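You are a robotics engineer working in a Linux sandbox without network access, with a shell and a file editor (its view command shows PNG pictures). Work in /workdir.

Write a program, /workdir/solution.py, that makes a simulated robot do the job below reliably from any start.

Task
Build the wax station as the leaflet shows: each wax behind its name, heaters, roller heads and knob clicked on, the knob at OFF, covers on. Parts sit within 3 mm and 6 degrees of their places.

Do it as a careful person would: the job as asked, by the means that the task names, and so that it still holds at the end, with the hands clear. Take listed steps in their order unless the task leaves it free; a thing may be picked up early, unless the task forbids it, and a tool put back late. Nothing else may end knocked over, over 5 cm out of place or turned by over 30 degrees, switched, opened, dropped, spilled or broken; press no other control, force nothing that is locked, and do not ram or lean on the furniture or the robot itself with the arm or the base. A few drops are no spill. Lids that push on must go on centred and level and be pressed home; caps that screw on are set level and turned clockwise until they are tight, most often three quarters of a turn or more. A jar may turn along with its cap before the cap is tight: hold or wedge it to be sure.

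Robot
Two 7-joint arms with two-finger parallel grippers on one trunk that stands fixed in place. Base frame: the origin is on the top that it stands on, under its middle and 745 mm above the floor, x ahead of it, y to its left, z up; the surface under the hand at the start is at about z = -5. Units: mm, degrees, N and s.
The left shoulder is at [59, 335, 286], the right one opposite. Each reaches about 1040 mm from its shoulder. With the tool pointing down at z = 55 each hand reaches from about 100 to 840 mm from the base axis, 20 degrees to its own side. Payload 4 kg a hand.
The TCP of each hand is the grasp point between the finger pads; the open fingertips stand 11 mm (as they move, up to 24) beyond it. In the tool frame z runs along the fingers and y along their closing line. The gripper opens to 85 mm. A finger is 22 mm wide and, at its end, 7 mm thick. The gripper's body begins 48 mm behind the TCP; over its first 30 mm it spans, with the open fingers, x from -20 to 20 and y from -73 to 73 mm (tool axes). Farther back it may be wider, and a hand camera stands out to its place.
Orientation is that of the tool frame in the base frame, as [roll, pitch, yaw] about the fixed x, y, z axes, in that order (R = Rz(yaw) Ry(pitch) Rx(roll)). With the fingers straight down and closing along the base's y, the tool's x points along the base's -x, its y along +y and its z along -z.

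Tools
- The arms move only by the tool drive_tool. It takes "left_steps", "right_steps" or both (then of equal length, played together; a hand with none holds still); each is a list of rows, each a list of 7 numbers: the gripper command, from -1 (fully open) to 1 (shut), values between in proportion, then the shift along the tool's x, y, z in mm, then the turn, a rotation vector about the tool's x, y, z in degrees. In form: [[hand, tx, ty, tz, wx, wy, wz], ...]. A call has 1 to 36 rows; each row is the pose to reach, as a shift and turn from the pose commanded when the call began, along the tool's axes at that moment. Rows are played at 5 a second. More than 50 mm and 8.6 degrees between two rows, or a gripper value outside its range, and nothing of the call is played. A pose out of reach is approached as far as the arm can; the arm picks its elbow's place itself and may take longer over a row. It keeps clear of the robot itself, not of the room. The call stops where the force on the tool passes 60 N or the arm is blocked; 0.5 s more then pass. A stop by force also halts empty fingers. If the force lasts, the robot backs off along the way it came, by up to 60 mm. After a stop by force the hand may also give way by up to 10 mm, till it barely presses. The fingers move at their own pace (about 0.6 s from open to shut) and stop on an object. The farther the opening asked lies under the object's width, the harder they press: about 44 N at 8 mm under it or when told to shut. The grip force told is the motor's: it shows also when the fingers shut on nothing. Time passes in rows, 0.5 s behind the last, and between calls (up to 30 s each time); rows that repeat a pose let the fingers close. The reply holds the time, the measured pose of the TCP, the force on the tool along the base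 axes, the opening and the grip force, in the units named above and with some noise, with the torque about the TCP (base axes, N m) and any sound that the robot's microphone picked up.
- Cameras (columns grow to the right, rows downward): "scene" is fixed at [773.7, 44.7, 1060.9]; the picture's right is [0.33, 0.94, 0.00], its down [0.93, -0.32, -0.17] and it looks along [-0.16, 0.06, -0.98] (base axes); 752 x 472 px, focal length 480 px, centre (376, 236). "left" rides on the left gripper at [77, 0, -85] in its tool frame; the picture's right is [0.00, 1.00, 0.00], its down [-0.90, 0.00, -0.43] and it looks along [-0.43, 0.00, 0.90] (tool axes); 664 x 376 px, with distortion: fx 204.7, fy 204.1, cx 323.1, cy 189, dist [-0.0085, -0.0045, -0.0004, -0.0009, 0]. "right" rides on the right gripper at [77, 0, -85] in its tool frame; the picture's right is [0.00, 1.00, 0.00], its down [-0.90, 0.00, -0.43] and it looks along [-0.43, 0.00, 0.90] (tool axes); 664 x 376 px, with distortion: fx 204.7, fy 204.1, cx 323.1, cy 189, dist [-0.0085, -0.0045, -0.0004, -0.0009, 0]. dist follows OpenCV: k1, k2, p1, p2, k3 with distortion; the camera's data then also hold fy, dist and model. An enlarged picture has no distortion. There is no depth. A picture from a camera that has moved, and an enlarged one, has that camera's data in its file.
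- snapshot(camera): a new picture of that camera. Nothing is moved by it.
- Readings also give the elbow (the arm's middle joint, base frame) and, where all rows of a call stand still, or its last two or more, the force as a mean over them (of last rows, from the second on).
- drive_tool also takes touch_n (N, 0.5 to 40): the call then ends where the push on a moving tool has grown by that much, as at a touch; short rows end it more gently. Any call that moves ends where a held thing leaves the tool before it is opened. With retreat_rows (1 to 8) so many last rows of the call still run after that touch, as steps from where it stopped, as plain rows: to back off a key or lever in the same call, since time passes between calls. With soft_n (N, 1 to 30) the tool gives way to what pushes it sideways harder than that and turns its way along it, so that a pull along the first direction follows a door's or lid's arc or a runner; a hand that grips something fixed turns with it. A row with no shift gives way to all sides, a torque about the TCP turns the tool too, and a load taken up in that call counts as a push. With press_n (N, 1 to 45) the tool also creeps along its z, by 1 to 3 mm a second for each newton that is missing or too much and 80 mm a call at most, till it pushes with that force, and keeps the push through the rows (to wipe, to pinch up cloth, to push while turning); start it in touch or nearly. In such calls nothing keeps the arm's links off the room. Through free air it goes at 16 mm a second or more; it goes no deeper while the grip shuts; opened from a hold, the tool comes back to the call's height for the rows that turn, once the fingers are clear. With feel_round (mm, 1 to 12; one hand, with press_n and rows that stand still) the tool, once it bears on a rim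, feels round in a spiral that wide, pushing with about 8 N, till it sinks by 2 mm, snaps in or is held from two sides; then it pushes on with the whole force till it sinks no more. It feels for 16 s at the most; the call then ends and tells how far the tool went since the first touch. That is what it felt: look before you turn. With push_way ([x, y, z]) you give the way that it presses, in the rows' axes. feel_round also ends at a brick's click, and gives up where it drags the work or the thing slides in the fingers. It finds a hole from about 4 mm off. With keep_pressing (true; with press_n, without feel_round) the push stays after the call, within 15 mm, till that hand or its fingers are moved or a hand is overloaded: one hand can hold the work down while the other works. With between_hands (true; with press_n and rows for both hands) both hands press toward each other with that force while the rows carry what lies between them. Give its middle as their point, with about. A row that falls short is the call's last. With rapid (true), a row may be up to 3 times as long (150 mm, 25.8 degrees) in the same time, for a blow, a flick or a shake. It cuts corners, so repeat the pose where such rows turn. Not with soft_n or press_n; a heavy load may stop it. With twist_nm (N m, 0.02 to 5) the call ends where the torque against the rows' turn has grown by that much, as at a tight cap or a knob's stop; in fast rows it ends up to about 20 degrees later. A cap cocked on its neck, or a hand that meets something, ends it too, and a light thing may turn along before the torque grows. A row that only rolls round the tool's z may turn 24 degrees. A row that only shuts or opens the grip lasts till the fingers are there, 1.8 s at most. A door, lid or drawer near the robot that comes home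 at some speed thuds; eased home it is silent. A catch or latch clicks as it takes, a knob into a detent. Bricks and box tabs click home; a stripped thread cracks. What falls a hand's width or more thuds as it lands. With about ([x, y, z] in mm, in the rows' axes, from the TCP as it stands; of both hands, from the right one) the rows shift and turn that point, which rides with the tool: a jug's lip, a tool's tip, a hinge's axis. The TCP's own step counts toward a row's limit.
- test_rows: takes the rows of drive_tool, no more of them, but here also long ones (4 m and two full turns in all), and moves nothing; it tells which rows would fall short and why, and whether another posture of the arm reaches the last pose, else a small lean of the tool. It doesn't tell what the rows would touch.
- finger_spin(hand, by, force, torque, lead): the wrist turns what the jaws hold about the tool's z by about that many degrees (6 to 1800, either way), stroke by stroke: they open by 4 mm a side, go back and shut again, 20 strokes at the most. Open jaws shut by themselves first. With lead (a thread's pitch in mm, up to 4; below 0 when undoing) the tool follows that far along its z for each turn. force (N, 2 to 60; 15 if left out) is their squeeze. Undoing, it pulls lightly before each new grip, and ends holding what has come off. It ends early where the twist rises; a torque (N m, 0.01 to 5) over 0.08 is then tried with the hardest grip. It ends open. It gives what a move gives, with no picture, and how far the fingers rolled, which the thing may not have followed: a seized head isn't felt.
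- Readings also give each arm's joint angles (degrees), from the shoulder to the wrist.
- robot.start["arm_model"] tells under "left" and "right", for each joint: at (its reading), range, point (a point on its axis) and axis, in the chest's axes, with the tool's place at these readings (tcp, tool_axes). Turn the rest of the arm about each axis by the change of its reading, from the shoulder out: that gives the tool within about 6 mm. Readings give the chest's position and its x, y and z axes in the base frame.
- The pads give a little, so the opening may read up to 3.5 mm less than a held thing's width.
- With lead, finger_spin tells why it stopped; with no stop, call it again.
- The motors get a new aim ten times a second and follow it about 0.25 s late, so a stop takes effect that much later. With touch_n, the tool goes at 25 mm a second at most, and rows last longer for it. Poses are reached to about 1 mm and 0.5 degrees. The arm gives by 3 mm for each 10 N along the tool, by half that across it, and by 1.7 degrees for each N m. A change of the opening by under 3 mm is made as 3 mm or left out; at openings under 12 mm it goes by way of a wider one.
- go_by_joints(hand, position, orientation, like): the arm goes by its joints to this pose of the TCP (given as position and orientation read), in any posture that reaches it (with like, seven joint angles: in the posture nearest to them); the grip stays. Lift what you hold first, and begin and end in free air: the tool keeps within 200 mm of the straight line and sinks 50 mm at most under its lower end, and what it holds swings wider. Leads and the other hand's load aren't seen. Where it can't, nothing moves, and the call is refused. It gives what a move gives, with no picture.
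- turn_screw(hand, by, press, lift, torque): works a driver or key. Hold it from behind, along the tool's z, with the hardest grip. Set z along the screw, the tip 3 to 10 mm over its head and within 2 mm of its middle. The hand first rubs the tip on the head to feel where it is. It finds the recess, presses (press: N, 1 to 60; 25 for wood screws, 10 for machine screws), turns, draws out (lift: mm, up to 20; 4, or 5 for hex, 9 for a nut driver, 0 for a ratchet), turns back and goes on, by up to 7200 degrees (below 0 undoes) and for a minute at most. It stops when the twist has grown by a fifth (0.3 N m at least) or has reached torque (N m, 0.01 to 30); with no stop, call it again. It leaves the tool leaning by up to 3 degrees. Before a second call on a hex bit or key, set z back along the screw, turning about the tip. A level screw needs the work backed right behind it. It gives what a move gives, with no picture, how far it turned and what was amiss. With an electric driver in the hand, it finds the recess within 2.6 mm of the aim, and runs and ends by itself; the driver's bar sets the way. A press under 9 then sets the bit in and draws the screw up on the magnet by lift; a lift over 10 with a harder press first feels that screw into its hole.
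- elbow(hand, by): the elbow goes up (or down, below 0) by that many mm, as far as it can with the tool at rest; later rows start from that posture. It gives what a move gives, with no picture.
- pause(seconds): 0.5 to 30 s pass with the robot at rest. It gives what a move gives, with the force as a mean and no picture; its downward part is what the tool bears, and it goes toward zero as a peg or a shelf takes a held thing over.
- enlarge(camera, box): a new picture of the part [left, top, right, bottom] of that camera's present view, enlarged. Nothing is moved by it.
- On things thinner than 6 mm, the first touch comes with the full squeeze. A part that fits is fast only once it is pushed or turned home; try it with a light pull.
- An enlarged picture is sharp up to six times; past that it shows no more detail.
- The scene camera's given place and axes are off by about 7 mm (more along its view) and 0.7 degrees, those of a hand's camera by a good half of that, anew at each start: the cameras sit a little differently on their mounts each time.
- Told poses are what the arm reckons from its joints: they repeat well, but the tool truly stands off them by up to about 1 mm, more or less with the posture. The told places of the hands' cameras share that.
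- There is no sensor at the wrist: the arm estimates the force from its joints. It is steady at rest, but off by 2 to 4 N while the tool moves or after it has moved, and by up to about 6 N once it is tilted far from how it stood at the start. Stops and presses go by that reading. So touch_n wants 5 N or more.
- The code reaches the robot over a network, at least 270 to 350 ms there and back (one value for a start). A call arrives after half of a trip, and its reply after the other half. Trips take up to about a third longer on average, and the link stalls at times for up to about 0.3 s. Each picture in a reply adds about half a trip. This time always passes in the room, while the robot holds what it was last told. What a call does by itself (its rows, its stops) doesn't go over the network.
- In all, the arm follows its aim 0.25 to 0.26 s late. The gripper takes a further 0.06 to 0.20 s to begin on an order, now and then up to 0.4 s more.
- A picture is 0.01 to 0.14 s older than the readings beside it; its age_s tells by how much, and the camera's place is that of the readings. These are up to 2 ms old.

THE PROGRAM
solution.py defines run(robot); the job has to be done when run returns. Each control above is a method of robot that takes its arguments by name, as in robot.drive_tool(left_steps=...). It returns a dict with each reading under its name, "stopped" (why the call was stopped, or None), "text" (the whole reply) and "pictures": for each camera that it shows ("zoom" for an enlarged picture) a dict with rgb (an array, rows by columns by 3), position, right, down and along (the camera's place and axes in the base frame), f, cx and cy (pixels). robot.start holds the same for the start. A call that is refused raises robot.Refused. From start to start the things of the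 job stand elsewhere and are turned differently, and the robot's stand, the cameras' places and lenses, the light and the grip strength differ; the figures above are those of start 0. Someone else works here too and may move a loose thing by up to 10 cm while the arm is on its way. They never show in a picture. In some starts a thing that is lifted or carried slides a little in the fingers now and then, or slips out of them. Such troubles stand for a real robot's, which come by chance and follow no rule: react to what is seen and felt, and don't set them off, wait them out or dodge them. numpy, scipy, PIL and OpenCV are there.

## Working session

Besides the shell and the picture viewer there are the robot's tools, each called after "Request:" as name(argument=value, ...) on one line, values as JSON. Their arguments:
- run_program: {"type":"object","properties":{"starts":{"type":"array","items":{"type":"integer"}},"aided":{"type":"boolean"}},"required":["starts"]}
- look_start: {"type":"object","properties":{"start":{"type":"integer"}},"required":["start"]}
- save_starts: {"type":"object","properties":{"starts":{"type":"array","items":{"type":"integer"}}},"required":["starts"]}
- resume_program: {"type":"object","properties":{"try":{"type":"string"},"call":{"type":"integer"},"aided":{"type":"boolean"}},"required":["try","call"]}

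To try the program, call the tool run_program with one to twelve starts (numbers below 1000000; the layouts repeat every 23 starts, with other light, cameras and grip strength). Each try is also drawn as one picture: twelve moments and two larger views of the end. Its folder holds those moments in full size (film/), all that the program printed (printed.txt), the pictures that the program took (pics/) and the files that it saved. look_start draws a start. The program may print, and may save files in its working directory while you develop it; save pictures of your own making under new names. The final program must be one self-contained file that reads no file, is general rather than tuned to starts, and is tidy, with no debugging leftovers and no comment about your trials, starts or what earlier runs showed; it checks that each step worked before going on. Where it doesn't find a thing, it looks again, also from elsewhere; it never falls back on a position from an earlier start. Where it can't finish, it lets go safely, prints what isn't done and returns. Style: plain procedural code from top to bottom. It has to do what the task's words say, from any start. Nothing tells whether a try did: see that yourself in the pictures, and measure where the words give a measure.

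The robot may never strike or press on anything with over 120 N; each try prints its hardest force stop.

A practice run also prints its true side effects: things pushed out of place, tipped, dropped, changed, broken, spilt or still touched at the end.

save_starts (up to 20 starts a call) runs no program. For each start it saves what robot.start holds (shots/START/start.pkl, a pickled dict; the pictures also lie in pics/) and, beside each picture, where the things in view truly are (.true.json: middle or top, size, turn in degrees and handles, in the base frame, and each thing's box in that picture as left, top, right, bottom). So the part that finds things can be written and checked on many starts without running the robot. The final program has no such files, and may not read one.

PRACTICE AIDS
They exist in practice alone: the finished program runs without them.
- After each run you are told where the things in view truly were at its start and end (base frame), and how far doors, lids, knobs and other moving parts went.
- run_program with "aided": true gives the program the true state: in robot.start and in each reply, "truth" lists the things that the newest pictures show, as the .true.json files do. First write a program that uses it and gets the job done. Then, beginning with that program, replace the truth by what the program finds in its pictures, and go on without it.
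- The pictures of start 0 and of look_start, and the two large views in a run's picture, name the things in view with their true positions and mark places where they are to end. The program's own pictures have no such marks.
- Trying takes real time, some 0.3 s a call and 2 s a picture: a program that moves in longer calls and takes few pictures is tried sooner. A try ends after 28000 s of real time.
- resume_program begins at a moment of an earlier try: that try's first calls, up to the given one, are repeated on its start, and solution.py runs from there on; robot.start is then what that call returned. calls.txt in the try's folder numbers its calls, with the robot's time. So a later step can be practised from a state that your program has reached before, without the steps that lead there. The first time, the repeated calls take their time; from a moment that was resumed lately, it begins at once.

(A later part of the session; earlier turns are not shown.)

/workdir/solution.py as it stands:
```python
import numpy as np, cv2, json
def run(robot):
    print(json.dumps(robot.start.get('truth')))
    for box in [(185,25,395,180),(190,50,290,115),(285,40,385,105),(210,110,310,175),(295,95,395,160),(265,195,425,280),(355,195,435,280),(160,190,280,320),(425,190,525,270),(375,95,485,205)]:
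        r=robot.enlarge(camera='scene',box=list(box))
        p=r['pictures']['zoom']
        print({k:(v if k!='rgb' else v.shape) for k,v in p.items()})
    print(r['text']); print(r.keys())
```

Request:
run_program(starts=[19], aided=true)

```text
start 19: the program ran to its end; ended at 5 s after 10 calls; force stops 0; side effects: none; picture: runs/003_start19/film.png
truly, at the start (base frame, mm): honey wax cartridge middle [330.0, 309.0, 48.0], turned 69.0 degrees; roller cover middle [627.0, 187.0, 30.0], turned 86.0 degrees; rose wax cartridge middle [477.0, 247.0, 56.0], turned -34.0 degrees; roller cover middle [642.0, 288.0, 30.0], turned 35.0 degrees; aloe wax cartridge middle [293.0, 211.0, 48.0], turned -159.0 degrees; roller cover middle [562.0, 192.0, 30.0], turned 86.0 degrees; azure wax cartridge middle [337.0, 136.0, 48.0], turned 81.0 degrees; roller cover middle [569.0, 284.0, 30.0], turned 86.0 degrees; cartridge heater middle [469.0, -297.0, 18.0], turned -4.0 degrees; roller head middle [591.0, -301.0, 11.0], turned 86.0 degrees; cartridge heater middle [450.0, -383.0, 42.0], turned 86.0 degrees; roller head middle [576.0, -376.0, 11.0], turned 43.0 degrees; cartridge heater middle [382.0, -286.0, 42.0], turned 86.0 degrees; roller head middle [527.0, -297.0, 11.0], turned 86.0 degrees; cartridge heater middle [375.0, -378.0, 42.0], turned 86.0 degrees; roller head middle [520.0, -388.0, 11.0], turned 86.0 degrees
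truly, at the end (base frame, mm): honey wax cartridge middle [330.0, 309.0, 48.0], turned 69.0 degrees; roller cover middle [627.0, 187.0, 30.0], turned 86.0 degrees; rose wax cartridge middle [477.0, 247.0, 56.0], turned -34.0 degrees; roller cover middle [642.0, 288.0, 30.0], turned 35.0 degrees; aloe wax cartridge middle [293.0, 211.0, 48.0], turned -159.0 degrees; roller cover middle [562.0, 192.0, 30.0], turned 86.0 degrees; azure wax cartridge middle [337.0, 136.0, 48.0], turned 81.0 degrees; roller cover middle [569.0, 284.0, 30.0], turned 86.0 degrees; cartridge heater middle [469.0, -297.0, 18.0], turned -4.0 degrees; roller head middle [591.0, -301.0, 11.0], turned 86.0 degrees; cartridge heater middle [450.0, -383.0, 42.0], turned 86.0 degrees; roller head middle [576.0, -376.0, 11.0], turned 43.0 degrees; cartridge heater middle [382.0, -286.0, 42.0], turned 86.0 degrees; roller head middle [527.0, -297.0, 11.0], turned 86.0 degrees; cartridge heater middle [375.0, -378.0, 42.0], turned 86.0 degrees; roller head middle [520.0, -388.0, 11.0], turned 86.0 degrees
': 637.9, 'cy': 642.5, 'age_s': 0.072, 'rgb': (472, 752, 3)}
{'position': array([ 866.6,  -71.5, 1028.4]), 'right': array([0.2988, 0.9543, 0.    ]), 'down': array([ 0.9014, -0.2822, -0.3285]), 'along': array([-0.3135,  0.0981, -0.9445]), 'f': 3300.1, 'cx': 1363.6, 'cy': 1350.6, 'age_s': 0.066, 'rgb': (472, 752, 3)}
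{'position': array([ 866.6,  -71.5, 1028.4]), 'right': array([0.2988, 0.9543, 0.    ]), 'down': array([ 0.9014, -0.2822, -0.3285]), 'along': array([-0.3135,  0.0981, -0.9445]), 'f': 3300.1, 'cx': 673.7, 'cy': 1423.3, 'age_s': 0.059, 'rgb': (472, 752, 3)}
{'position': array([ 866.6,  -71.5, 1028.4]), 'right': array([0.2988, 0.9543, 0.    ]), 'down': array([ 0.9014, -0.2822, -0.3285]), 'along': array([-0.3135,  0.0981, -0.9445]), 'f': 3300.1, 'cx': 1218.3, 'cy': 915.0, 'age_s': 0.109, 'rgb': (472, 752, 3)}
{'position': array([ 866.6,  -71.5, 1028.4]), 'right': array([0.2988, 0.9543, 0.    ]), 'down': array([ 0.9014, -0.2822, -0.3285]), 'along': array([-0.3135,  0.0981, -0.9445]), 'f': 3300.1, 'cx': 601.1, 'cy': 1023.9, 'age_s': 0.102, 'rgb': (472, 752, 3)}
{'position': array([ 866.6,  -71.5, 1028.4]), 'right': array([0.2988, 0.9543, 0.    ]), 'down': array([ 0.9014, -0.2822, -0.3285]), 'along': array([-0.3135,  0.0981, -0.9445]), 'f': 2136.0, 'cx': 521.7, 'cy': 228.9, 'age_s': 0.106, 'rgb': (472, 752, 3)}
{'position': array([ 866.6,  -71.5, 1028.4]), 'right': array([0.2988, 0.9543, 0.    ]), 'down': array([ 0.9014, -0.2822, -0.3285]), 'along': array([-0.3135,  0.0981, -0.9445]), 'f': 2523.6, 'cx': 270.5, 'cy': 227.7, 'age_s': 0.099, 'rgb': (472, 752, 3)}
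{'position': array([ 866.6,  -71.5, 1028.4]), 'right': array([0.2988, 0.9543, 0.    ]), 'down': array([ 0.9014, -0.2822, -0.3285]), 'along': array([-0.3135,  0.0981, -0.9445]), 'f': 1650.1, 'cx': 942.4, 'cy': 167.0, 'age_s': 0.092, 'rgb': (472, 752, 3)}
{'position': array([ 866.6,  -71.5, 1028.4]), 'right': array([0.2988, 0.9543, 0.    ]), 'down': array([ 0.9014, -0.2822, -0.3285]), 'along': array([-0.3135,  0.0981, -0.9445]), 'f': 2681.4, 'cx': -208.1, 'cy': 271.4, 'age_s': 0.095, 'rgb': (472, 752, 3)}
{'position': array([ 866.6,  -71.5, 1028.4]), 'right': array([0.2988, 0.9543, 0.    ]), 'down': array([ 0.9014, -0.2822, -0.3285]), 'along': array([-0.3135,  0.0981, -0.9445]), 'f': 1950.1, 'cx': 144.3, 'cy': 605.0, 'age_s': 0.089, 'rgb': (472, 752, 3)}
4.29 times; it has an f, cx and cy of its own
dict_keys(['stopped', 'text', '4.29 times; it has an f, cx and cy of its own', 'truth', 'pictures'])
```

```bash
cd /workdir; ls -R runs/003_start19; head -c 1500 runs/003_start19/printed.txt; cat > mont.py <<'E'
import sys,cv2,numpy as np
def mont(files,out,cols=2,scale=1.0):
    ims=[cv2.imread(f) if isinstance(f,str) else f for f in files]
    H=max(i.shape[0] for i in ims);W=max(i.shape[1] for i in ims)
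    o=[]
    for k,i in enumerate(ims):
        c=np.zeros((H,W,3),np.uint8);c[:i.shape[0],:i.shape[1]]=i
        if isinstance(files[k],str): cv2.putText(c,files[k].split('/')[-1][:-4],(3,14),0,0.5,(0,0,255),1)
        o.append(c)
    while len(o)%cols:o.append(o[0]*0)
    m=np.vstack([np.hstack(o[j:j+cols]) for j in range(0,len(o),cols)])
    if scale!=1: m=cv2.resize(m,None,fx=scale,fy=scale,interpolation=cv2.INTER_AREA if scale<1 else cv2.INTER_CUBIC)
    cv2.imwrite(out,m)
if __name__=='__main__':
    mont(sys.argv[4:],sys.argv[1],int(sys.argv[2]),float(sys.argv[3]))
E
python3 mont.py pics/a.png 2 1 runs/003_start19/pics/00[2-5]*zoom.png;  python3 mont.py pics/b.png 2 1 runs/003_start19/pics/00[6-9]*zoom.png runs/003_start19/pics/010*zoom.png
```

```text
runs/003_start19:
calls.txt
film
film.png
pics
printed.txt
solution.py

runs/003_start19/film:
00_0s.png
01_0s.png
02_0s.png
03_0s.png
04_0s.png
05_0s.png
06_5s.png
07_5s.png
08_5s.png
09_5s.png
10_5s.png
11_5s.png

runs/003_start19/pics:
000_left.json
000_left.png
000_right.json
000_right.png
000_scene.json
000_scene.png
001_zoom.json
001_zoom.png
002_zoom.json
002_zoom.png
003_zoom.json
003_zoom.png
004_zoom.json
004_zoom.png
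005_zoom.json
005_zoom.png
006_zoom.json
006_zoom.png
007_zoom.json
007_zoom.png
008_zoom.json
008_zoom.png
009_zoom.json
009_zoom.png
010_zoom.json
010_zoom.png
[{"name": "honey wax cartridge", "centre": [330.0, 309.0, 48.0], "size": [50.0, 24.0, 113.0], "yaw": 69.0, "tilt": 0, "foot_top_z": [-9.0, 104.0]}, {"name": "roller cover", "centre": [627.0, 187.0, 30.0], "size": [58.0, 32.0, 62.0], "yaw": 86.0, "tilt": 0, "foot_top_z": [-1.0, 61.0]}, {"name": "rose wax cartridge", "centre": [477.0, 247.0, 56.0], "size": [50.0, 24.0, 113.0], "yaw": -34.0, "tilt": 0, "foot_top_z": [-1.0, 112.0]}, {"name": "roller cover", "centre": [642.0, 288.0, 30.0], "size": [58.0, 32.0, 62.0], "yaw": 35.0, "tilt": 0, "foot_top_z": [-1.0, 61.0]}, {"name": "aloe wax cartridge", "centre": [293.0, 211.0, 48.0], "size": [50.0, 24.0, 113.0], "yaw": -159.0, "tilt": 0, "foot_top_z": [-9.0, 104.0]}, {"name": "roller cover", "centre": [562.0, 192.0, 30.0], "size": [58.0, 32.0, 62.0], "yaw": 86.0, "tilt": 0, "foot_top_z": [-1.0, 61.0]}, {"name": "azure wax cartridge", "centre": [337.0, 136.0, 48.0], "size": [50.0, 24.0, 113.0], "yaw": 81.0, "tilt": 0, "foot_top_z": [-9.0, 104.0]}, {"name": "roller cover", "centre": [569.0, 284.0, 30.0], "size": [58.0, 32.0, 62.0], "yaw": 86.0, "tilt": 0, "foot_top_z": [-1.0, 61.0]}, {"name": "cartridge heater", "centre": [469.0, -297.0, 18.0], "size": [64.0, 38.0, 85.0], "yaw": -4.0, "tilt": 90, "foot_top_z": [-1.0, 37.0]}, {"name": "roller head", "centre": [591.0, -301.0, 11.0], "size": [49.0, 23.0, 23.0], "yaw": 86.0, "tilt": 0, "foot_top_z": [-1.0, 22.0]}, {"name": "cartridge heater", "centre": [450.0, -383.0, 42.0], "size": [64.0,
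```

View /workdir/pics/a.png

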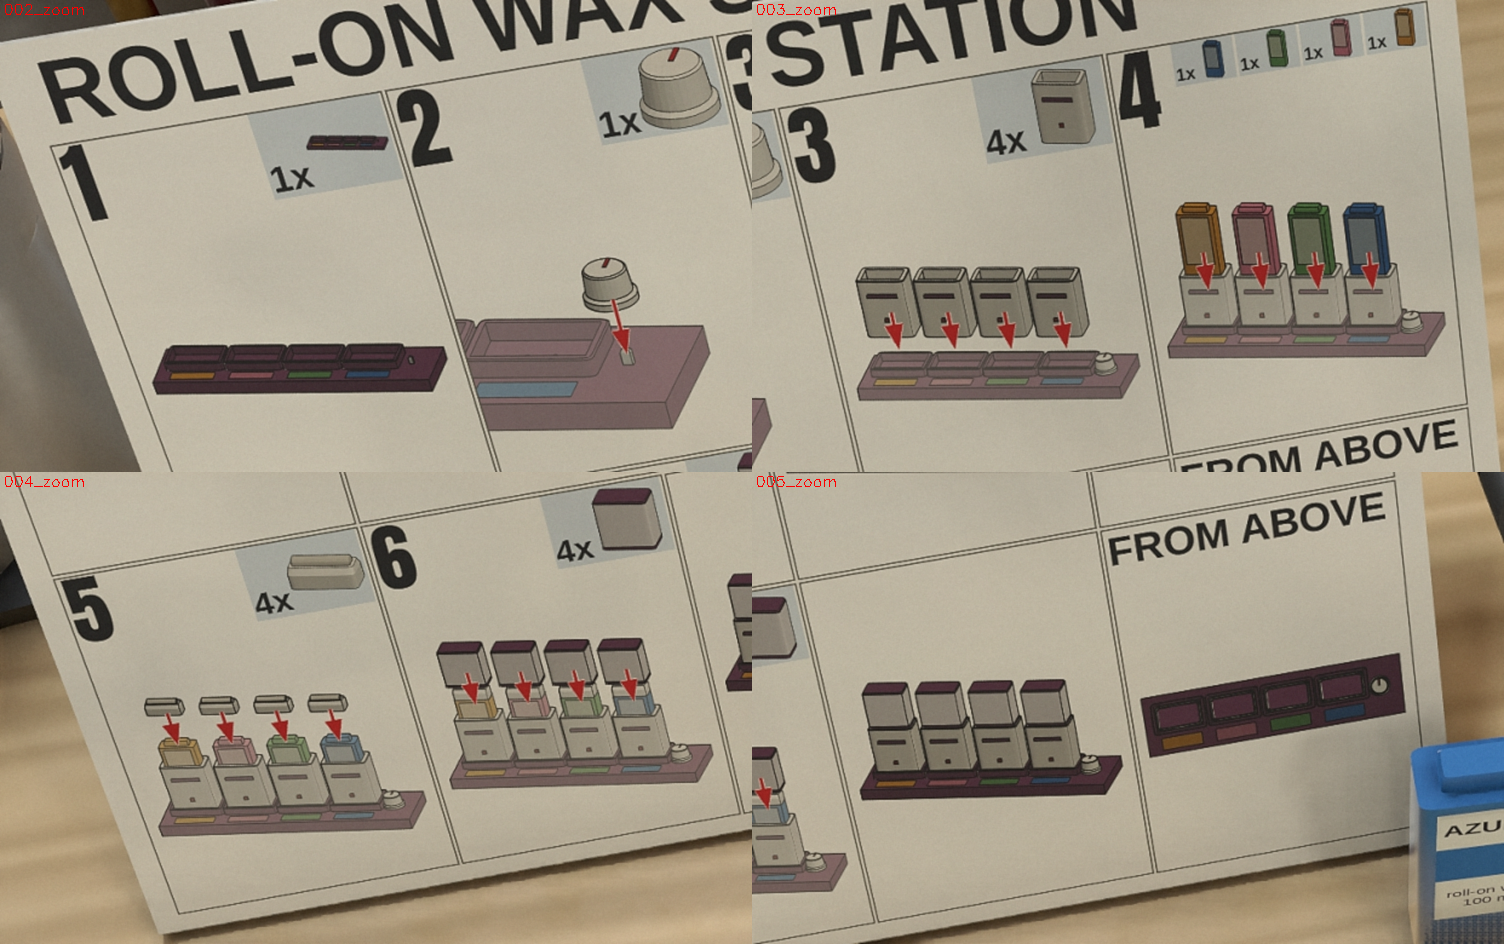

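View /workdir/pics/b.png

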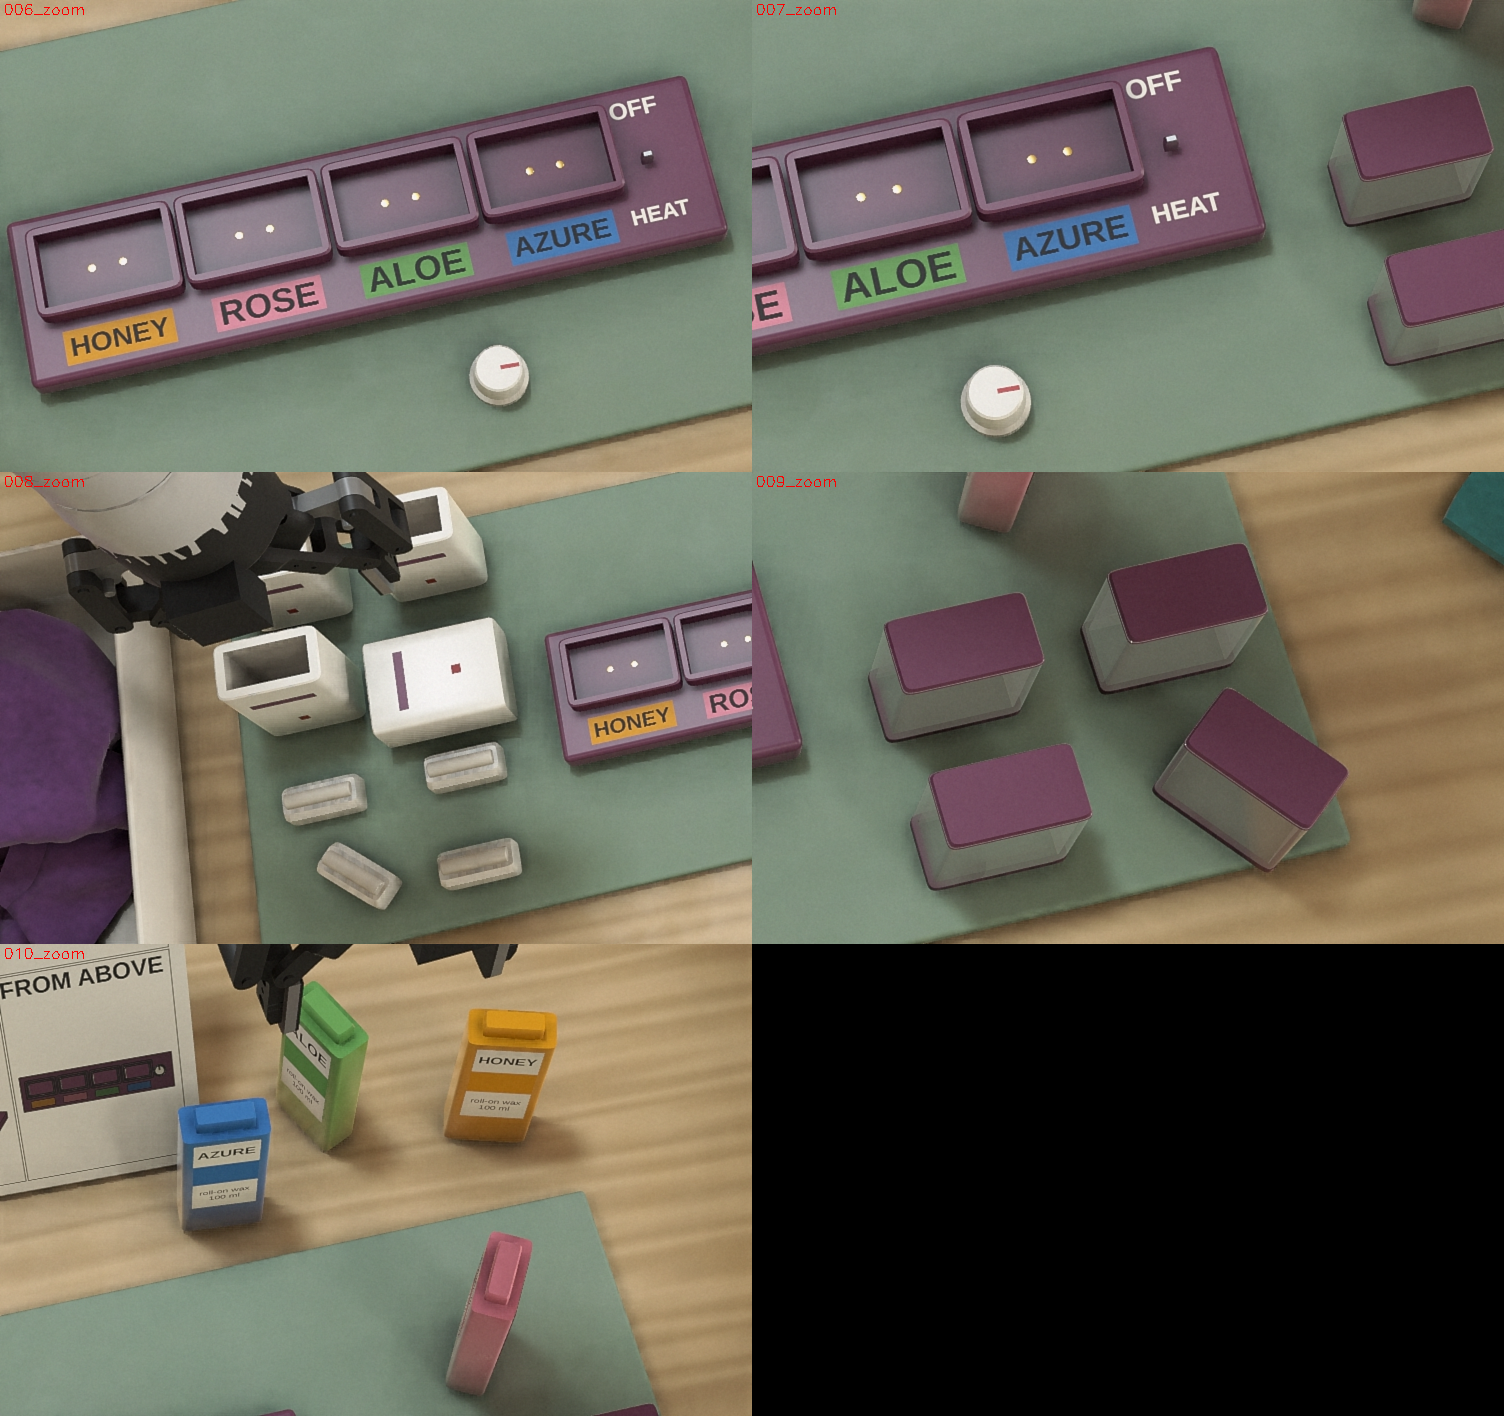

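```bash
cd /workdir; mkdir -p dev; cat > dev/core0.py <<'E'
import time, pickle, json, os
import numpy as np, cv2
from scipy.spatial.transform import Rotation as Rot
S={}
LOG=[]
def rot(v): return Rot.from_rotvec(v,degrees=True).as_matrix()
def frame(p=(0,0,0),R=np.eye(3)):
    T=np.eye(4);T[:3,:3]=R;T[:3,3]=p;return T
inv=np.linalg.inv
def down(yaw,tilt=0):
    # yaw 0: camera on the robot's side
    return rot([0,0,yaw])@np.diag([-1.,1,-1])@rot([0,tilt,0])
def init(robot):
    S.update(robot=robot,last=robot.start,grip={'left':-1,'right':-1})
    LOG.append(('start',{},robot.start))
def call(name,**kw):
    t=time.time()
    r=getattr(S['robot'],name)(**kw)
    if 'left_position' in r: S['last']=r
    if 'truth' in r: S['truth']=r['truth']
    q=dict(r); q['tool']={h:tool(h) for h in ('left','right')}; q['width']={h:S['last'][h+'_width'] for h in ('left','right')}; q['real']=time.time()-t
    LOG.append((name,kw,q))
    return r
def tool(h):
    r=S['last'];return frame(r[h+'_position'],Rot.from_euler('xyz',r[h+'_orientation'],degrees=True).as_matrix())
def rows_to(h,T,mm=40,deg=8,hold=1):
    D=inv(tool(h))@T;v=Rot.from_matrix(D[:3,:3]).as_rotvec(degrees=True)
    n=int(max(1,np.ceil(np.linalg.norm(D[:3,3])/mm),np.ceil(np.linalg.norm(v)/deg)))
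    return [[S['grip'][h],*map(float,D[:3,3]*k/n),*map(float,v*k/n)] for k in list(range(1,n+1))+[n]*hold]
def move(h,T,mm=40,deg=8,hold=1,**kw):
    r=call('drive_tool',**{h+'_steps':rows_to(h,T,mm,deg,hold)},**kw)
    E=inv(T)@tool(h)
    print('move',h,np.round(T[:3,3],1),'err',np.round(E[:3,3],1),np.round(Rot.from_matrix(E[:3,:3]).as_rotvec(degrees=True),2),'F',r[h+'_wrist_force'],'w',r[h+'_width'],r['stopped'],'t %.1f real %.1f'%(r['time_s'],LOG[-1][2]['real']))
    return r
def jaws(h,w):
    S['grip'][h]=float(np.clip(1-2*w/85,-1,1))
    r=call('drive_tool',**{h+'_steps':[[S['grip'][h],0,0,0,0,0,0]]*2})
    print('jaws',w,r[h+'_width'],r[h+'_finger_force'],r[h+'_wrist_force']);return r
CAM=frame([77,0,-85],np.array([[0,1,0],[-.9026,0,-.4305],[-.4305,0,.9026]]).T)
def zoom(h,p,rad):
    c=S['robot'].start['pictures'][h]
    C=tool(h)@CAM if h!='scene' else frame(c['position'],np.array([c['right'],c['down'],c['along']]).T)
    q=inv(C)@np.r_[p,1];u=c['cx']+c['f']*q[0]/q[2];v=c['cy']+c['f']*q[1]/q[2];r=max(c['f']*rad/q[2],31)
    H,W=c['rgb'].shape[:2];a=r*W/H
    u=np.clip(u,a,W-a);v=np.clip(v,r,H-r)
    return call('enlarge',camera=h,box=[int(u-a),int(v-r),int(u+a),int(v+r)])
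def view(h,p,yaw,tilt,d,rad,off=8):
    R=down(yaw,tilt)
    ray=CAM[:3,:3]@np.array([0,-np.sin(np.radians(off)),np.cos(np.radians(off))])
    move(h,frame(np.array(p)-R@(CAM[:3,3]+ray*d),R))
    return zoom(h,p,rad)
def save(): pickle.dump(LOG,open('log.pkl','wb'))
E
python3 - <<'E'
import json,numpy as np
c=json.load(open('runs/003_start19/pics/006_zoom.json'))
def bp(u,v,z):
    d=np.array(c['along'])+np.array(c['right'])*(u-c['cx'])/c['f']+np.array(c['down'])*(v-c['cy'])/c['f']
    p=np.array(c['position']);return np.round(p+d*(z-p[2])/d[2],1)
for n,(u,v) in dict(a=(8,225),b=(685,76),c=(727,228),d=(35,385),p1=(92,268),p2=(123,261),p7=(530,171),p8=(560,164),shaft=(647,155),knob=(498,368)).items(): print(n,bp(u,v,15))
E
```

```text
a [ 451.1 -212.    15. ]
b [475.8 138.9  15. ]
c [560.6 132.3  15. ]
d [ 536.3 -218.    15. ]
p1 [ 485.9 -177.1   15. ]
p2 [ 486.9 -161.4   15. ]
p7 [501.8  47.1  15. ]
p8 [502.7  62.7  15. ]
shaft [511.3 106.4  15. ]
knob [595.8   1.   15. ]
```

```bash
cd /workdir; cat dev/core0.py > solution.py; cat >> solution.py <<'E'
def run(robot):
    init(robot)
    print(os.getcwd(),os.listdir('.'),os.cpu_count())
    try:
        r=move('right',frame([450,-480,300],down(0)))
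        print(r['text'],r['pictures'].keys())
        r=view('left',[505,-40,15],0,-15,330,130)
        for yaw,tilt in [(0,0),(-60,0),(-120,0),(-170,0),(-90,-25),(0,-25),(60,0),(110,5)]:
            view('left',[530,40,15],yaw,tilt,260,85)
            print(S['last']['left_joint angles'])
        view('left',[596,1,10],60,15,170,25)
        view('left',[596,1,10],-30,25,170,25)
        view('left',[511,106,20],-70,20,170,25)
        view('left',[511,106,20],-140,20,170,25)
        view('left',[500,55,20],-140,0,170,45)
        call('snapshot',camera='left')
        r=call('test_rows',left_steps=[[-1,0,0,-50,0,0,0],[-1,-600,0,-50,0,0,0]]);print(r)
    finally: save()
E
```

```text
(no output)
```

Request:
run_program(starts=[19], aided=true)

```text
start 19: the program ran to its end; ended at 39 s after 31 calls; force stops 0; side effects: none; picture: runs/004_start19/film.png
truly, at the start (base frame, mm): honey wax cartridge middle [330.0, 309.0, 48.0], turned 69.0 degrees; roller cover middle [627.0, 187.0, 30.0], turned 86.0 degrees; rose wax cartridge middle [477.0, 247.0, 56.0], turned -34.0 degrees; roller cover middle [642.0, 288.0, 30.0], turned 35.0 degrees; aloe wax cartridge middle [293.0, 211.0, 48.0], turned -159.0 degrees; roller cover middle [562.0, 192.0, 30.0], turned 86.0 degrees; azure wax cartridge middle [337.0, 136.0, 48.0], turned 81.0 degrees; roller cover middle [569.0, 284.0, 30.0], turned 86.0 degrees; cartridge heater middle [469.0, -297.0, 18.0], turned -4.0 degrees; roller head middle [591.0, -301.0, 11.0], turned 86.0 degrees; cartridge heater middle [450.0, -383.0, 42.0], turned 86.0 degrees; roller head middle [576.0, -376.0, 11.0], turned 43.0 degrees; cartridge heater middle [382.0, -286.0, 42.0], turned 86.0 degrees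; roller head middle [527.0, -297.0, 11.0], turned 86.0 degrees; cartridge heater middle [375.0, -378.0, 42.0], turned 86.0 degrees; roller head middle [520.0, -388.0, 11.0], turned 86.0 degrees
truly, at the end (base frame, mm): roller cover middle [627.0, 187.0, 30.0], turned 86.0 degrees; rose wax cartridge middle [477.0, 247.0, 56.0], turned -34.0 degrees; roller cover middle [642.0, 288.0, 30.0], turned 35.0 degrees; aloe wax cartridge middle [293.0, 211.0, 48.0], turned -159.0 degrees; roller cover middle [562.0, 192.0, 30.0], turned 86.0 degrees; azure wax cartridge middle [337.0, 136.0, 48.0], turned 81.0 degrees; roller cover middle [569.0, 284.0, 30.0], turned 86.0 degrees; cartridge heater middle [469.0, -297.0, 18.0], turned -4.0 degrees; roller head middle [591.0, -301.0, 11.0], turned 86.0 degrees; cartridge heater middle [450.0, -383.0, 42.0], turned 86.0 degrees; roller head middle [576.0, -376.0, 11.0], turned 43.0 degrees; cartridge heater middle [382.0, -286.0, 42.0], turned 86.0 degrees; roller head middle [527.0, -297.0, 11.0], turned 86.0 degrees; cartridge heater middle [375.0, -378.0, 42.0], turned 86.0 degrees; roller head middle [520.0, -388.0, 11.0], turned 86.0 degrees; heat knob middle [606.0, -7.0, 9.0], turned -7.0 degrees
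the last pose from here)', 'left hand would fall short': 'row 1, 2 (row 1: joint 6, 7 at its end (1 is at the shoulder); short by 40.0 mm and 0.0 degrees; no clear posture reaches the last pose from here)', 'truth': [{'name': 'honey wax cartridge', 'centre': [330.0, 309.0, 48.0], 'size': [50.0, 24.0, 113.0], 'yaw': 69.0, 'tilt': 0, 'foot_top_z': [-9.0, 104.0]}, {'name': 'roller cover', 'centre': [627.0, 187.0, 30.0], 'size': [58.0, 32.0, 62.0], 'yaw': 86.0, 'tilt': 0, 'foot_top_z': [-1.0, 61.0]}, {'name': 'rose wax cartridge', 'centre': [477.0, 247.0, 56.0], 'size': [50.0, 24.0, 113.0], 'yaw': -34.0, 'tilt': 0, 'foot_top_z': [-1.0, 112.0]}, {'name': 'roller cover', 'centre': [642.0, 288.0, 30.0], 'size': [58.0, 32.0, 62.0], 'yaw': 35.0, 'tilt': 0, 'foot_top_z': [-1.0, 61.0]}, {'name': 'aloe wax cartridge', 'centre': [293.0, 211.0, 48.0], 'size': [50.0, 24.0, 113.0], 'yaw': -159.0, 'tilt': 0, 'foot_top_z': [-9.0, 104.0]}, {'name': 'roller cover', 'centre': [562.0, 192.0, 30.0], 'size': [58.0, 32.0, 62.0], 'yaw': 86.0, 'tilt': 0, 'foot_top_z': [-1.0, 61.0]}, {'name': 'azure wax cartridge', 'centre': [337.0, 136.0, 48.0], 'size': [50.0, 24.0, 113.0], 'yaw': 81.0, 'tilt': 0, 'foot_top_z': [-9.0, 104.0]}, {'name': 'roller cover', 'centre': [569.0, 284.0, 30.0], 'size': [58.0, 32.0, 62.0], 'yaw': 86.0, 'tilt': 0, 'foot_top_z': [-1.0, 61.0]}, {'name': 'cartridge heater', 'centre': [469.0, -297.0, 18.0], 'size': [64.0, 38.0, 85.0], 'yaw': -4.0, 'tilt': 90, 'foot_top_z': [-1.0, 37.0]}, {'name': 'roller head', 'centre': [591.0, -301.0, 11.0], 'size': [49.0, 23.0, 23.0], 'yaw': 86.0, 'tilt': 0, 'foot_top_z': [-1.0, 22.0]}, {'name': 'cartridge heater', 'centre': [450.0, -383.0, 42.0], 'size': [64.0, 38.0, 85.0], 'yaw': 86.0, 'tilt': 0, 'foot_top_z': [-1.0, 84.0]}, {'name': 'roller head',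 'centre': [576.0, -376.0, 11.0], 'size': [49.0, 23.0, 23.0], 'yaw': 43.0, 'tilt': 0, 'foot_top_z': [-1.0, 22.0]}, {'name': 'cartridge heater', 'centre': [382.0, -286.0, 42.0], 'size': [64.0, 38.0, 85.0], 'yaw': 86.0, 'tilt': 0, 'foot_top_z': [-1.0, 84.0]}, {'name': 'roller head', 'centre': [527.0, -297.0, 11.0], 'size': [49.0, 23.0, 23.0], 'yaw': 86.0, 'tilt': 0, 'foot_top_z': [-1.0, 22.0]}, {'name': 'cartridge heater', 'centre': [375.0, -378.0, 42.0], 'size': [64.0, 38.0, 85.0], 'yaw': 86.0, 'tilt': 0, 'foot_top_z': [-1.0, 84.0]}, {'name': 'roller head', 'centre': [520.0, -388.0, 11.0], 'size': [49.0, 23.0, 23.0], 'yaw': 86.0, 'tilt': 0, 'foot_top_z': [-1.0, 22.0]}], 'pictures': {}}
```

```bash
cd /workdir; cut -c1-400 runs/004_start19/printed.txt; ls runs/004_start19 runs/004_start19/pics | grep -v json | tr '\n' ' '; python3 mont.py pics/a.png 3 0.8 runs/004_start19/pics/*zoom.png runs/004_start19/pics/030_left.png
```

```text
/workdir/runs/004_start19 ['.link', 'solution.py', 'printed.txt', 'pics'] 2
move right [ 450. -480.  300.] err [0.4 0.4 0.7] [-0.1 -0.1  0.1] F [0.2, -0.1, 1.4] w 85.1 None t 1.9 real 1.3
time_s: 1.9
left_position: [426.8, 170.8, 340.1]
left_orientation: [-180.0, 0.0, 179.9]
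left_wrist_force: [0.3, -0.2, -0.2]
left_torque: [0.05, 0.02, 0.04]
left_width: 85.1
left_finger_force: 0.0
left_joint angles: [-2.2, 15.0, -33.7, 85.6, 8.4, 81.9, 148.3]
left_elbow: [165.9, 339.9, 692.9]
right_position: [449.6, -479.6, 299.3]
right_orientation: [179.9, 0.1, 179.9]
right_wrist_force: [0.2, -0.1, 1.4]
right_torque: [0.15, 0.03, -0.06]
right_width: 85.1
right_finger_force: 0.1
right_joint angles: [-66.6, 34.9, -77.6, 87.9, 34.1, 84.6, 168.0]
right_elbow: [143.9, -550.1, 635.0]
right joints allow a turn about the tool's z of: [360.0, -30.0]
chest position: [0.0, 0.1, 286.0]
chest axes: [[1.0, -0.0001, 0.0], [0.0001, 1.0, 0.0], [0.0, 0.0, 1.0]] dict_keys([])
move left [424.1 -40.  231.1] err [-0.1  0.2 -0. ] [ 0.02  0.1  -0.29] F [1.2, 1.3, -0.5] w 85.1 None t 4.2 real 1.7
move left [528.8  40.  178. ] err [ 0.   0.3 -0. ] [0.  0.  0.1] F [1.7, 1.5, -1.9] w 85.1 None t 6.6 real 1.5
[14.3, 43.2, -33.4, 74.1, 23.7, 69.6, 131.5]
move left [529.4  41.  178. ] err [-0.8  0.8 -0.1] [-0.1 -0.   0.1] F [-0.6, -0.1, -0.5] w 85.1 None t 9.7 real 2.0
[2.6, 54.9, -65.6, 73.2, 49.1, 81.0, 175.5]
move left [530.6  41.  178. ] err [-0.9 -2.   0.2] [ -0.36  -0.07 -45.1 ] F [1.6, 0.1, -0.3] w 85.1 None t 12.2 real 1.5
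[4.2, 83.7, -116.7, 74.3, 91.4, 117.1, 175.3]
move left [531.2  40.2 178. ] err [-2.8 -1.4 -0.1] [ -0.39   0.1  -95.1 ] F [1.7, 0.1, -0.3] w 85.1 None t 13.6 real 0.8
[4.3, 83.7, -116.6, 74.2, 91.3, 117.1, 175.3]
move left [530.  109.9 162.2] err [-64.6  -2.3  13.7] [ -3.66  23.59 -14.77] F [1.2, -0.9, 0.2] w 85.1 None t 15.1 real 0.9
[3.2, 84.7, -118.2, 76.0, 91.9, 117.3, 174.8]
move left [460.1  40.  162.2] err [-0.7  0.3 -0.4] [-0.03  0.1   0.36] F [1.6, -0.7, 0.2] w 85.1 None t 18.6 real 2.3
[1.5, 67.3, -95.0, 109.2, 90.2, 96.1, 69.9]
move left [529.4  39.  178. ] err [ 0.1 -0.4  0.2] [-0.4  0.  -0.1] F [0.9, -0.8, -2.0] w 85.1 None t 21.8 real 2.1
[0.7, 70.9, -94.3, 72.5, 72.6, 99.8, 44.5]
move left [525.5  52.2 177.5] err [-0.5  0.4  0. ] [-0.11  0.3   0.1 ] F [0.2, 0.2, 0.0] w 85.1 None t 24.7 real 1.9
[-6.1, 68.3, -92.8, 80.9, 69.4, 90.7, -6.3]
move left [618.5  39.9  77.8] err [-0.5 -0.5 -0.2] [ 0.3 -0.1  0. ] F [-0.6, -0.2, -0.1] w 85.1 None t 27.7 real 1.9
move left [644.5 -27.   69. ] err [30.9 24.1  9.2] [ 17.01  -4.61 -46.  ] F [-0.1, 0.2, -2.1] w 85.1 None t 30.7 real 1.9
move left [528.3  58.4  83.6] err [-1.4  2.6 -0.5] [ 0.53  0.01 -2.82] F [0.7, -0.6, -3.0] w 85.1 None t 34.4 real 2.6
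move left [472.2  73.4  83.6] err [33.3 48.7 12.6] [ 24.45   0.38 -68.18] F [0.7, -1.0, -3.0] w 85.1 None t 35.9 real 0.9
move left [480.2  38.4  97.1] err [50.4 16.2 13.9] [ 12.2   17.15 -71.22] F [0.9, -0.3, -3.0] w 85.1 None t 37.3 real 0.9
{'stopped': None, 'text': 'left hand would fall short: row 1, 2 (row 1: joint 6, 7 at its end (1 is at the shoulder); short by 40.0 mm and 0.0 degrees; no clear posture reaches the last pose from here)', 'left hand would fall short': 'row 1, 2 (row 1: joint 6, 7 at its end (1 is at the shoulder); short by 40.0 mm and 0.0 degrees; no clear posture reaches the last pose from here)', 'truth': [{'name
runs/004_start19: calls.txt film film.png log.pkl pics printed.txt solution.py  runs/004_start19/pics: 000_left.png 000_right.png 000_scene.png 003_zoom.png 006_zoom.png 008_zoom.png 011_zoom.png 013_zoom.png 015_zoom.png 018_zoom.png 020_zoom.png 023_zoom.png 025_zoom.png 028_zoom.png 030_zoom.png 033_zoom.png 035_zoom.png 036_left.png [ WARN:0@0.095] global loadsave.cpp:275 findDecoder imread_('runs/004_start19/pics/030_left.png'): can't open/read file: check file path/integrity
Traceback (most recent call last):
  File "/workdir/mont.py", line 15, in <module>
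    mont(sys.argv[4:],sys.argv[1],int(sys.argv[2]),float(sys.argv[3]))
    ~~~~^^^^^^^^^^^^^^^^^^^^^^^^^^^^^^^^^^^^^^^^^^^^^^^^^^^^^^^^^^^^^^
  File "/workdir/mont.py", line 4, in mont
    H=max(i.shape[0] for i in ims);W=max(i.shape[1] for i in ims)
  File "/workdir/mont.py", line 4, in <genexpr>
    H=max(i.shape[0] for i in ims);W=max(i.shape[1] for i in ims)
          ^^^^^^^
AttributeError: 'NoneType' object has no attribute 'shape'
```

View /workdir/pics/a.png

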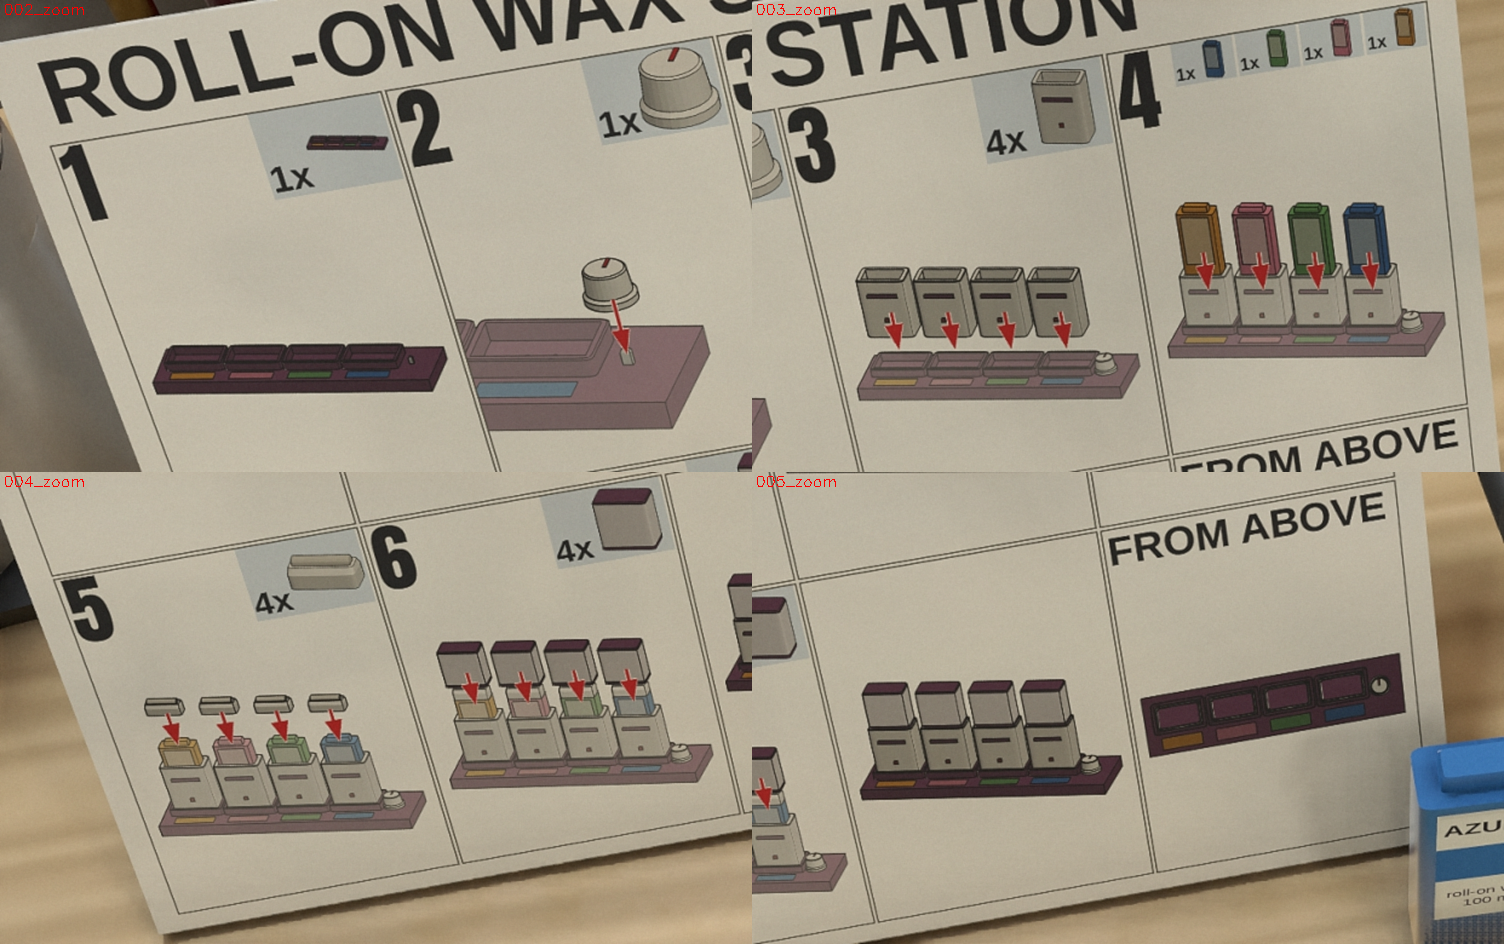

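```bash
cd /workdir; cat dev/core0.py > solution.py; cat >> solution.py <<'E'
def run(robot):
    init(robot)
    def v(h,*a):
        view(h,*a); print('   ',a,S['last'][h+'_joint angles'])
    try:
        r=move('right',frame([450,-480,300],down(30)))
        v('left',[505,-40,15],0,-15,330,130)
        for yaw,tilt in [(0,0),(0,-25),(60,0),(90,-25),(120,5),(180,0),(180,-25),(240,0),(270,-20)]:
            v('left',[530,40,15],yaw,tilt,260,85)
        v('left',[511,106,20],240,10,175,25)
        v('left',[511,106,20],170,15,175,25)
        v('left',[604,-5,10],170,15,170,25)
        v('left',[604,-5,10],90,30,170,25)
        v('left',[500,55,20],90,0,170,45)
        call('snapshot',camera='left')
        v('left',[562,192,30],60,0,260,60)
        v('left',[562,192,30],120,10,260,60)
        v('left',[477,247,60],120,0,240,70)
        v('left',[477,247,60],50,0,240,70)
        v('left',[477,247,60],140,-25,240,70)
        v('left',[477,247,60],235,10,240,70)
        v('left',[477,247,60],180,-25,400,220)
        move('left',frame([400,400,300],down(120)))
        v('right',[470,-340,30],30,-25,380,180)
        v('right',[450,-383,42],0,0,240,70)
        v('right',[450,-383,42],90,0,240,70)
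        v('right',[450,-383,42],170,0,240,70)
        v('right',[469,-297,18],170,-25,260,70)
        v('right',[591,-301,11],170,0,180,30)
        v('right',[591,-301,11],170,25,180,30)
        v('right',[591,-301,11],220,25,180,30)
        v('right',[591,-301,11],266,25,180,30)
        v('right',[591,-301,11],266,-25,200,30)
        move('right',frame([400,-100,200],down(266)))
        for w in (85,60,38,24,0):
            jaws('right',w)
            call('enlarge',camera='right',box=[160,190,488,376])
    finally: save()
    print(' '*3000)
E
```

```text
(no output)
```

Request:
run_program(starts=[19], aided=true)

```text
start 19: the program ran to its end; ended at 104 s after 78 calls; force stops 0; side effects: none; picture: runs/005_start19/film.png
truly, at the start (base frame, mm): honey wax cartridge middle [330.0, 309.0, 48.0], turned 69.0 degrees; roller cover middle [627.0, 187.0, 30.0], turned 86.0 degrees; rose wax cartridge middle [477.0, 247.0, 56.0], turned -34.0 degrees; roller cover middle [642.0, 288.0, 30.0], turned 35.0 degrees; aloe wax cartridge middle [293.0, 211.0, 48.0], turned -159.0 degrees; roller cover middle [562.0, 192.0, 30.0], turned 86.0 degrees; azure wax cartridge middle [337.0, 136.0, 48.0], turned 81.0 degrees; roller cover middle [569.0, 284.0, 30.0], turned 86.0 degrees; cartridge heater middle [469.0, -297.0, 18.0], turned -4.0 degrees; roller head middle [591.0, -301.0, 11.0], turned 86.0 degrees; cartridge heater middle [450.0, -383.0, 42.0], turned 86.0 degrees; roller head middle [576.0, -376.0, 11.0], turned 43.0 degrees; cartridge heater middle [382.0, -286.0, 42.0], turned 86.0 degrees; roller head middle [527.0, -297.0, 11.0], turned 86.0 degrees; cartridge heater middle [375.0, -378.0, 42.0], turned 86.0 degrees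; roller head middle [520.0, -388.0, 11.0], turned 86.0 degrees
truly, at the end (base frame, mm): honey wax cartridge middle [330.0, 309.0, 48.0], turned 69.0 degrees; roller cover middle [627.0, 187.0, 30.0], turned 86.0 degrees; rose wax cartridge middle [477.0, 247.0, 56.0], turned -34.0 degrees; roller cover middle [642.0, 288.0, 30.0], turned 35.0 degrees; aloe wax cartridge middle [293.0, 211.0, 48.0], turned -159.0 degrees; roller cover middle [562.0, 192.0, 30.0], turned 86.0 degrees; azure wax cartridge middle [337.0, 136.0, 48.0], turned 81.0 degrees; roller cover middle [569.0, 284.0, 30.0], turned 86.0 degrees; cartridge heater middle [469.0, -297.0, 18.0], turned -4.0 degrees; roller head middle [591.0, -301.0, 11.0], turned 86.0 degrees; cartridge heater middle [450.0, -383.0, 42.0], turned 86.0 degrees; roller head middle [576.0, -376.0, 11.0], turned 43.0 degrees; cartridge heater middle [382.0, -286.0, 42.0], turned 86.0 degrees; roller head middle [527.0, -297.0, 11.0], turned 86.0 degrees; cartridge heater middle [375.0, -378.0, 42.0], turned 86.0 degrees; roller head middle [520.0, -388.0, 11.0], turned 86.0 degrees
```

```bash
cd /workdir; R=$(ls -d runs/*|tail -1); cut -c1-200 $R/printed.txt | grep -v '^move' ; python3 - <<E
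from mont import mont
import glob
f=sorted(glob.glob('$R/pics/*zoom.png'));print(len(f))
mont([f[i] for i in (0,2,6,10,11,12,13,14,15)],'pics/a.png',3,1)
mont([f[i] for i in (16,18,19,20,21,22,23,25,26)],'pics/b.png',3,1)
mont([f[i] for i in (27,28,29,30,31,32,34,35,36)],'pics/c.png',3,1)
E
```

```text
    ([505, -40, 15], 0, -15, 330, 130) [32.6, 29.3, -30.7, 88.6, 31.5, 61.6, 106.5]
    ([530, 40, 15], 0, 0, 260, 85) [13.7, 43.0, -33.6, 74.6, 23.5, 68.7, 131.9]
    ([530, 40, 15], 0, -25, 260, 85) [36.4, 25.9, -14.4, 110.3, 45.2, 36.1, 96.1]
    ([530, 40, 15], 60, 0, 260, 85) [23.9, 40.0, -14.3, 74.2, 10.0, 67.0, 80.8]
    ([530, 40, 15], 90, -25, 260, 85) [46.4, 61.2, 1.2, 37.3, 16.1, 99.6, 44.7]
    ([530, 40, 15], 120, 5, 260, 85) [28.2, 34.6, -2.3, 82.9, -1.1, 58.1, 30.3]
    ([530, 40, 15], 180, 0, 260, 85) [39.8, 39.1, 15.0, 75.3, -10.2, 66.7, -24.0]
    ([530, 40, 15], 180, -25, 260, 85) [24.7, 72.9, 9.7, 9.6, -19.1, 118.3, -25.8]
    ([530, 40, 15], 240, 0, 260, 85) [43.3, 39.4, 21.6, 75.8, -14.8, 67.2, -80.6]
    ([530, 40, 15], 270, -20, 260, 85) [27.1, 33.5, 18.9, 92.5, -36.4, 56.9, -80.8]
    ([511, 106, 20], 240, 10, 175, 25) [52.6, 41.5, 25.9, 92.2, -9.2, 50.1, -86.2]
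    ([511, 106, 20], 170, 15, 175, 25) [34.6, 29.6, 4.2, 115.8, 9.4, 21.4, -29.7]
    ([604, -5, 10], 170, 15, 170, 25) [38.9, 44.0, 3.8, 88.5, 7.4, 34.4, -32.0]
    ([604, -5, 10], 90, 30, 170, 25) [-13.4, 63.7, -51.7, 80.6, 23.1, 42.2, 60.7]
    ([500, 55, 20], 90, 0, 170, 45) [8.8, 44.7, -34.9, 90.5, 29.8, 54.2, 36.1]
    ([562, 192, 30], 60, 0, 260, 60) [-9.5, 42.4, -46.4, 79.1, 30.7, 71.8, 81.1]
    ([562, 192, 30], 120, 10, 260, 60) [-15.5, 33.1, -37.2, 92.6, 15.6, 53.3, 35.7]
    ([477, 247, 60], 120, 0, 240, 70) [-14.6, 25.8, -35.6, 99.0, 16.7, 60.6, 33.3]
    ([477, 247, 60], 50, 0, 240, 70) [-24.5, 32.3, -54.2, 97.9, 29.1, 65.0, 92.1]
    ([477, 247, 60], 140, -25, 240, 70) [10.1, 47.7, -20.8, 63.4, 20.1, 96.3, 9.8]
    ([477, 247, 60], 235, 10, 240, 70) [22.0, 19.1, -0.3, 105.3, 12.4, 53.6, -84.5]
    ([477, 247, 60], 180, -25, 400, 220) [4.3, 54.3, -14.8, 26.4, 7.9, 116.9, -20.9]
    ([470, -340, 30], 30, -25, 380, 180) [-89.8, 67.8, -133.3, 125.8, 54.3, 84.0, 158.7]
    ([450, -383, 42], 0, 0, 240, 70) [-54.7, 56.4, -92.0, 104.3, 56.5, 83.7, 131.7]
    ([450, -383, 42], 90, 0, 240, 70) [-44.7, 82.6, -121.2, 105.6, 72.9, 117.3, 175.4]
    ([450, -383, 42], 170, 0, 240, 70) [-44.7, 82.5, -121.1, 105.8, 72.8, 117.4, 175.6]
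    ([469, -297, 18], 170, -25, 260, 70) [-44.6, 82.6, -121.0, 106.0, 72.8, 117.2, 175.3]
    ([591, -301, 11], 170, 0, 180, 30) [-44.5, 82.6, -121.0, 106.0, 72.8, 117.2, 175.7]
    ([591, -301, 11], 170, 25, 180, 30) [-44.4, 82.6, -121.1, 106.7, 73.1, 117.0, 175.6]
    ([591, -301, 11], 220, 25, 180, 30) [-44.3, 82.5, -121.0, 106.8, 73.0, 116.9, 175.4]
    ([591, -301, 11], 266, 25, 180, 30) [-50.5, 79.2, -85.7, 83.2, 57.9, 73.1, 57.8]
    ([591, -301, 11], 266, -25, 200, 30) [-8.2, 64.1, -63.3, 74.4, 69.3, 96.0, 29.7]
jaws 85 85.1 0.1 [-0.2, -1.3, -0.7]
jaws 60 60.5 0.1 [-0.3, -1.2, -0.7]
jaws 38 38.4 0.0 [-0.2, -1.1, -0.7]
jaws 24 24.3 0.0 [-0.2, -1.2, -0.7]
jaws 0 0.0 33.8 [-0.3, -1.2, -0.7]
                                                                                                                                                                                                        
37
```

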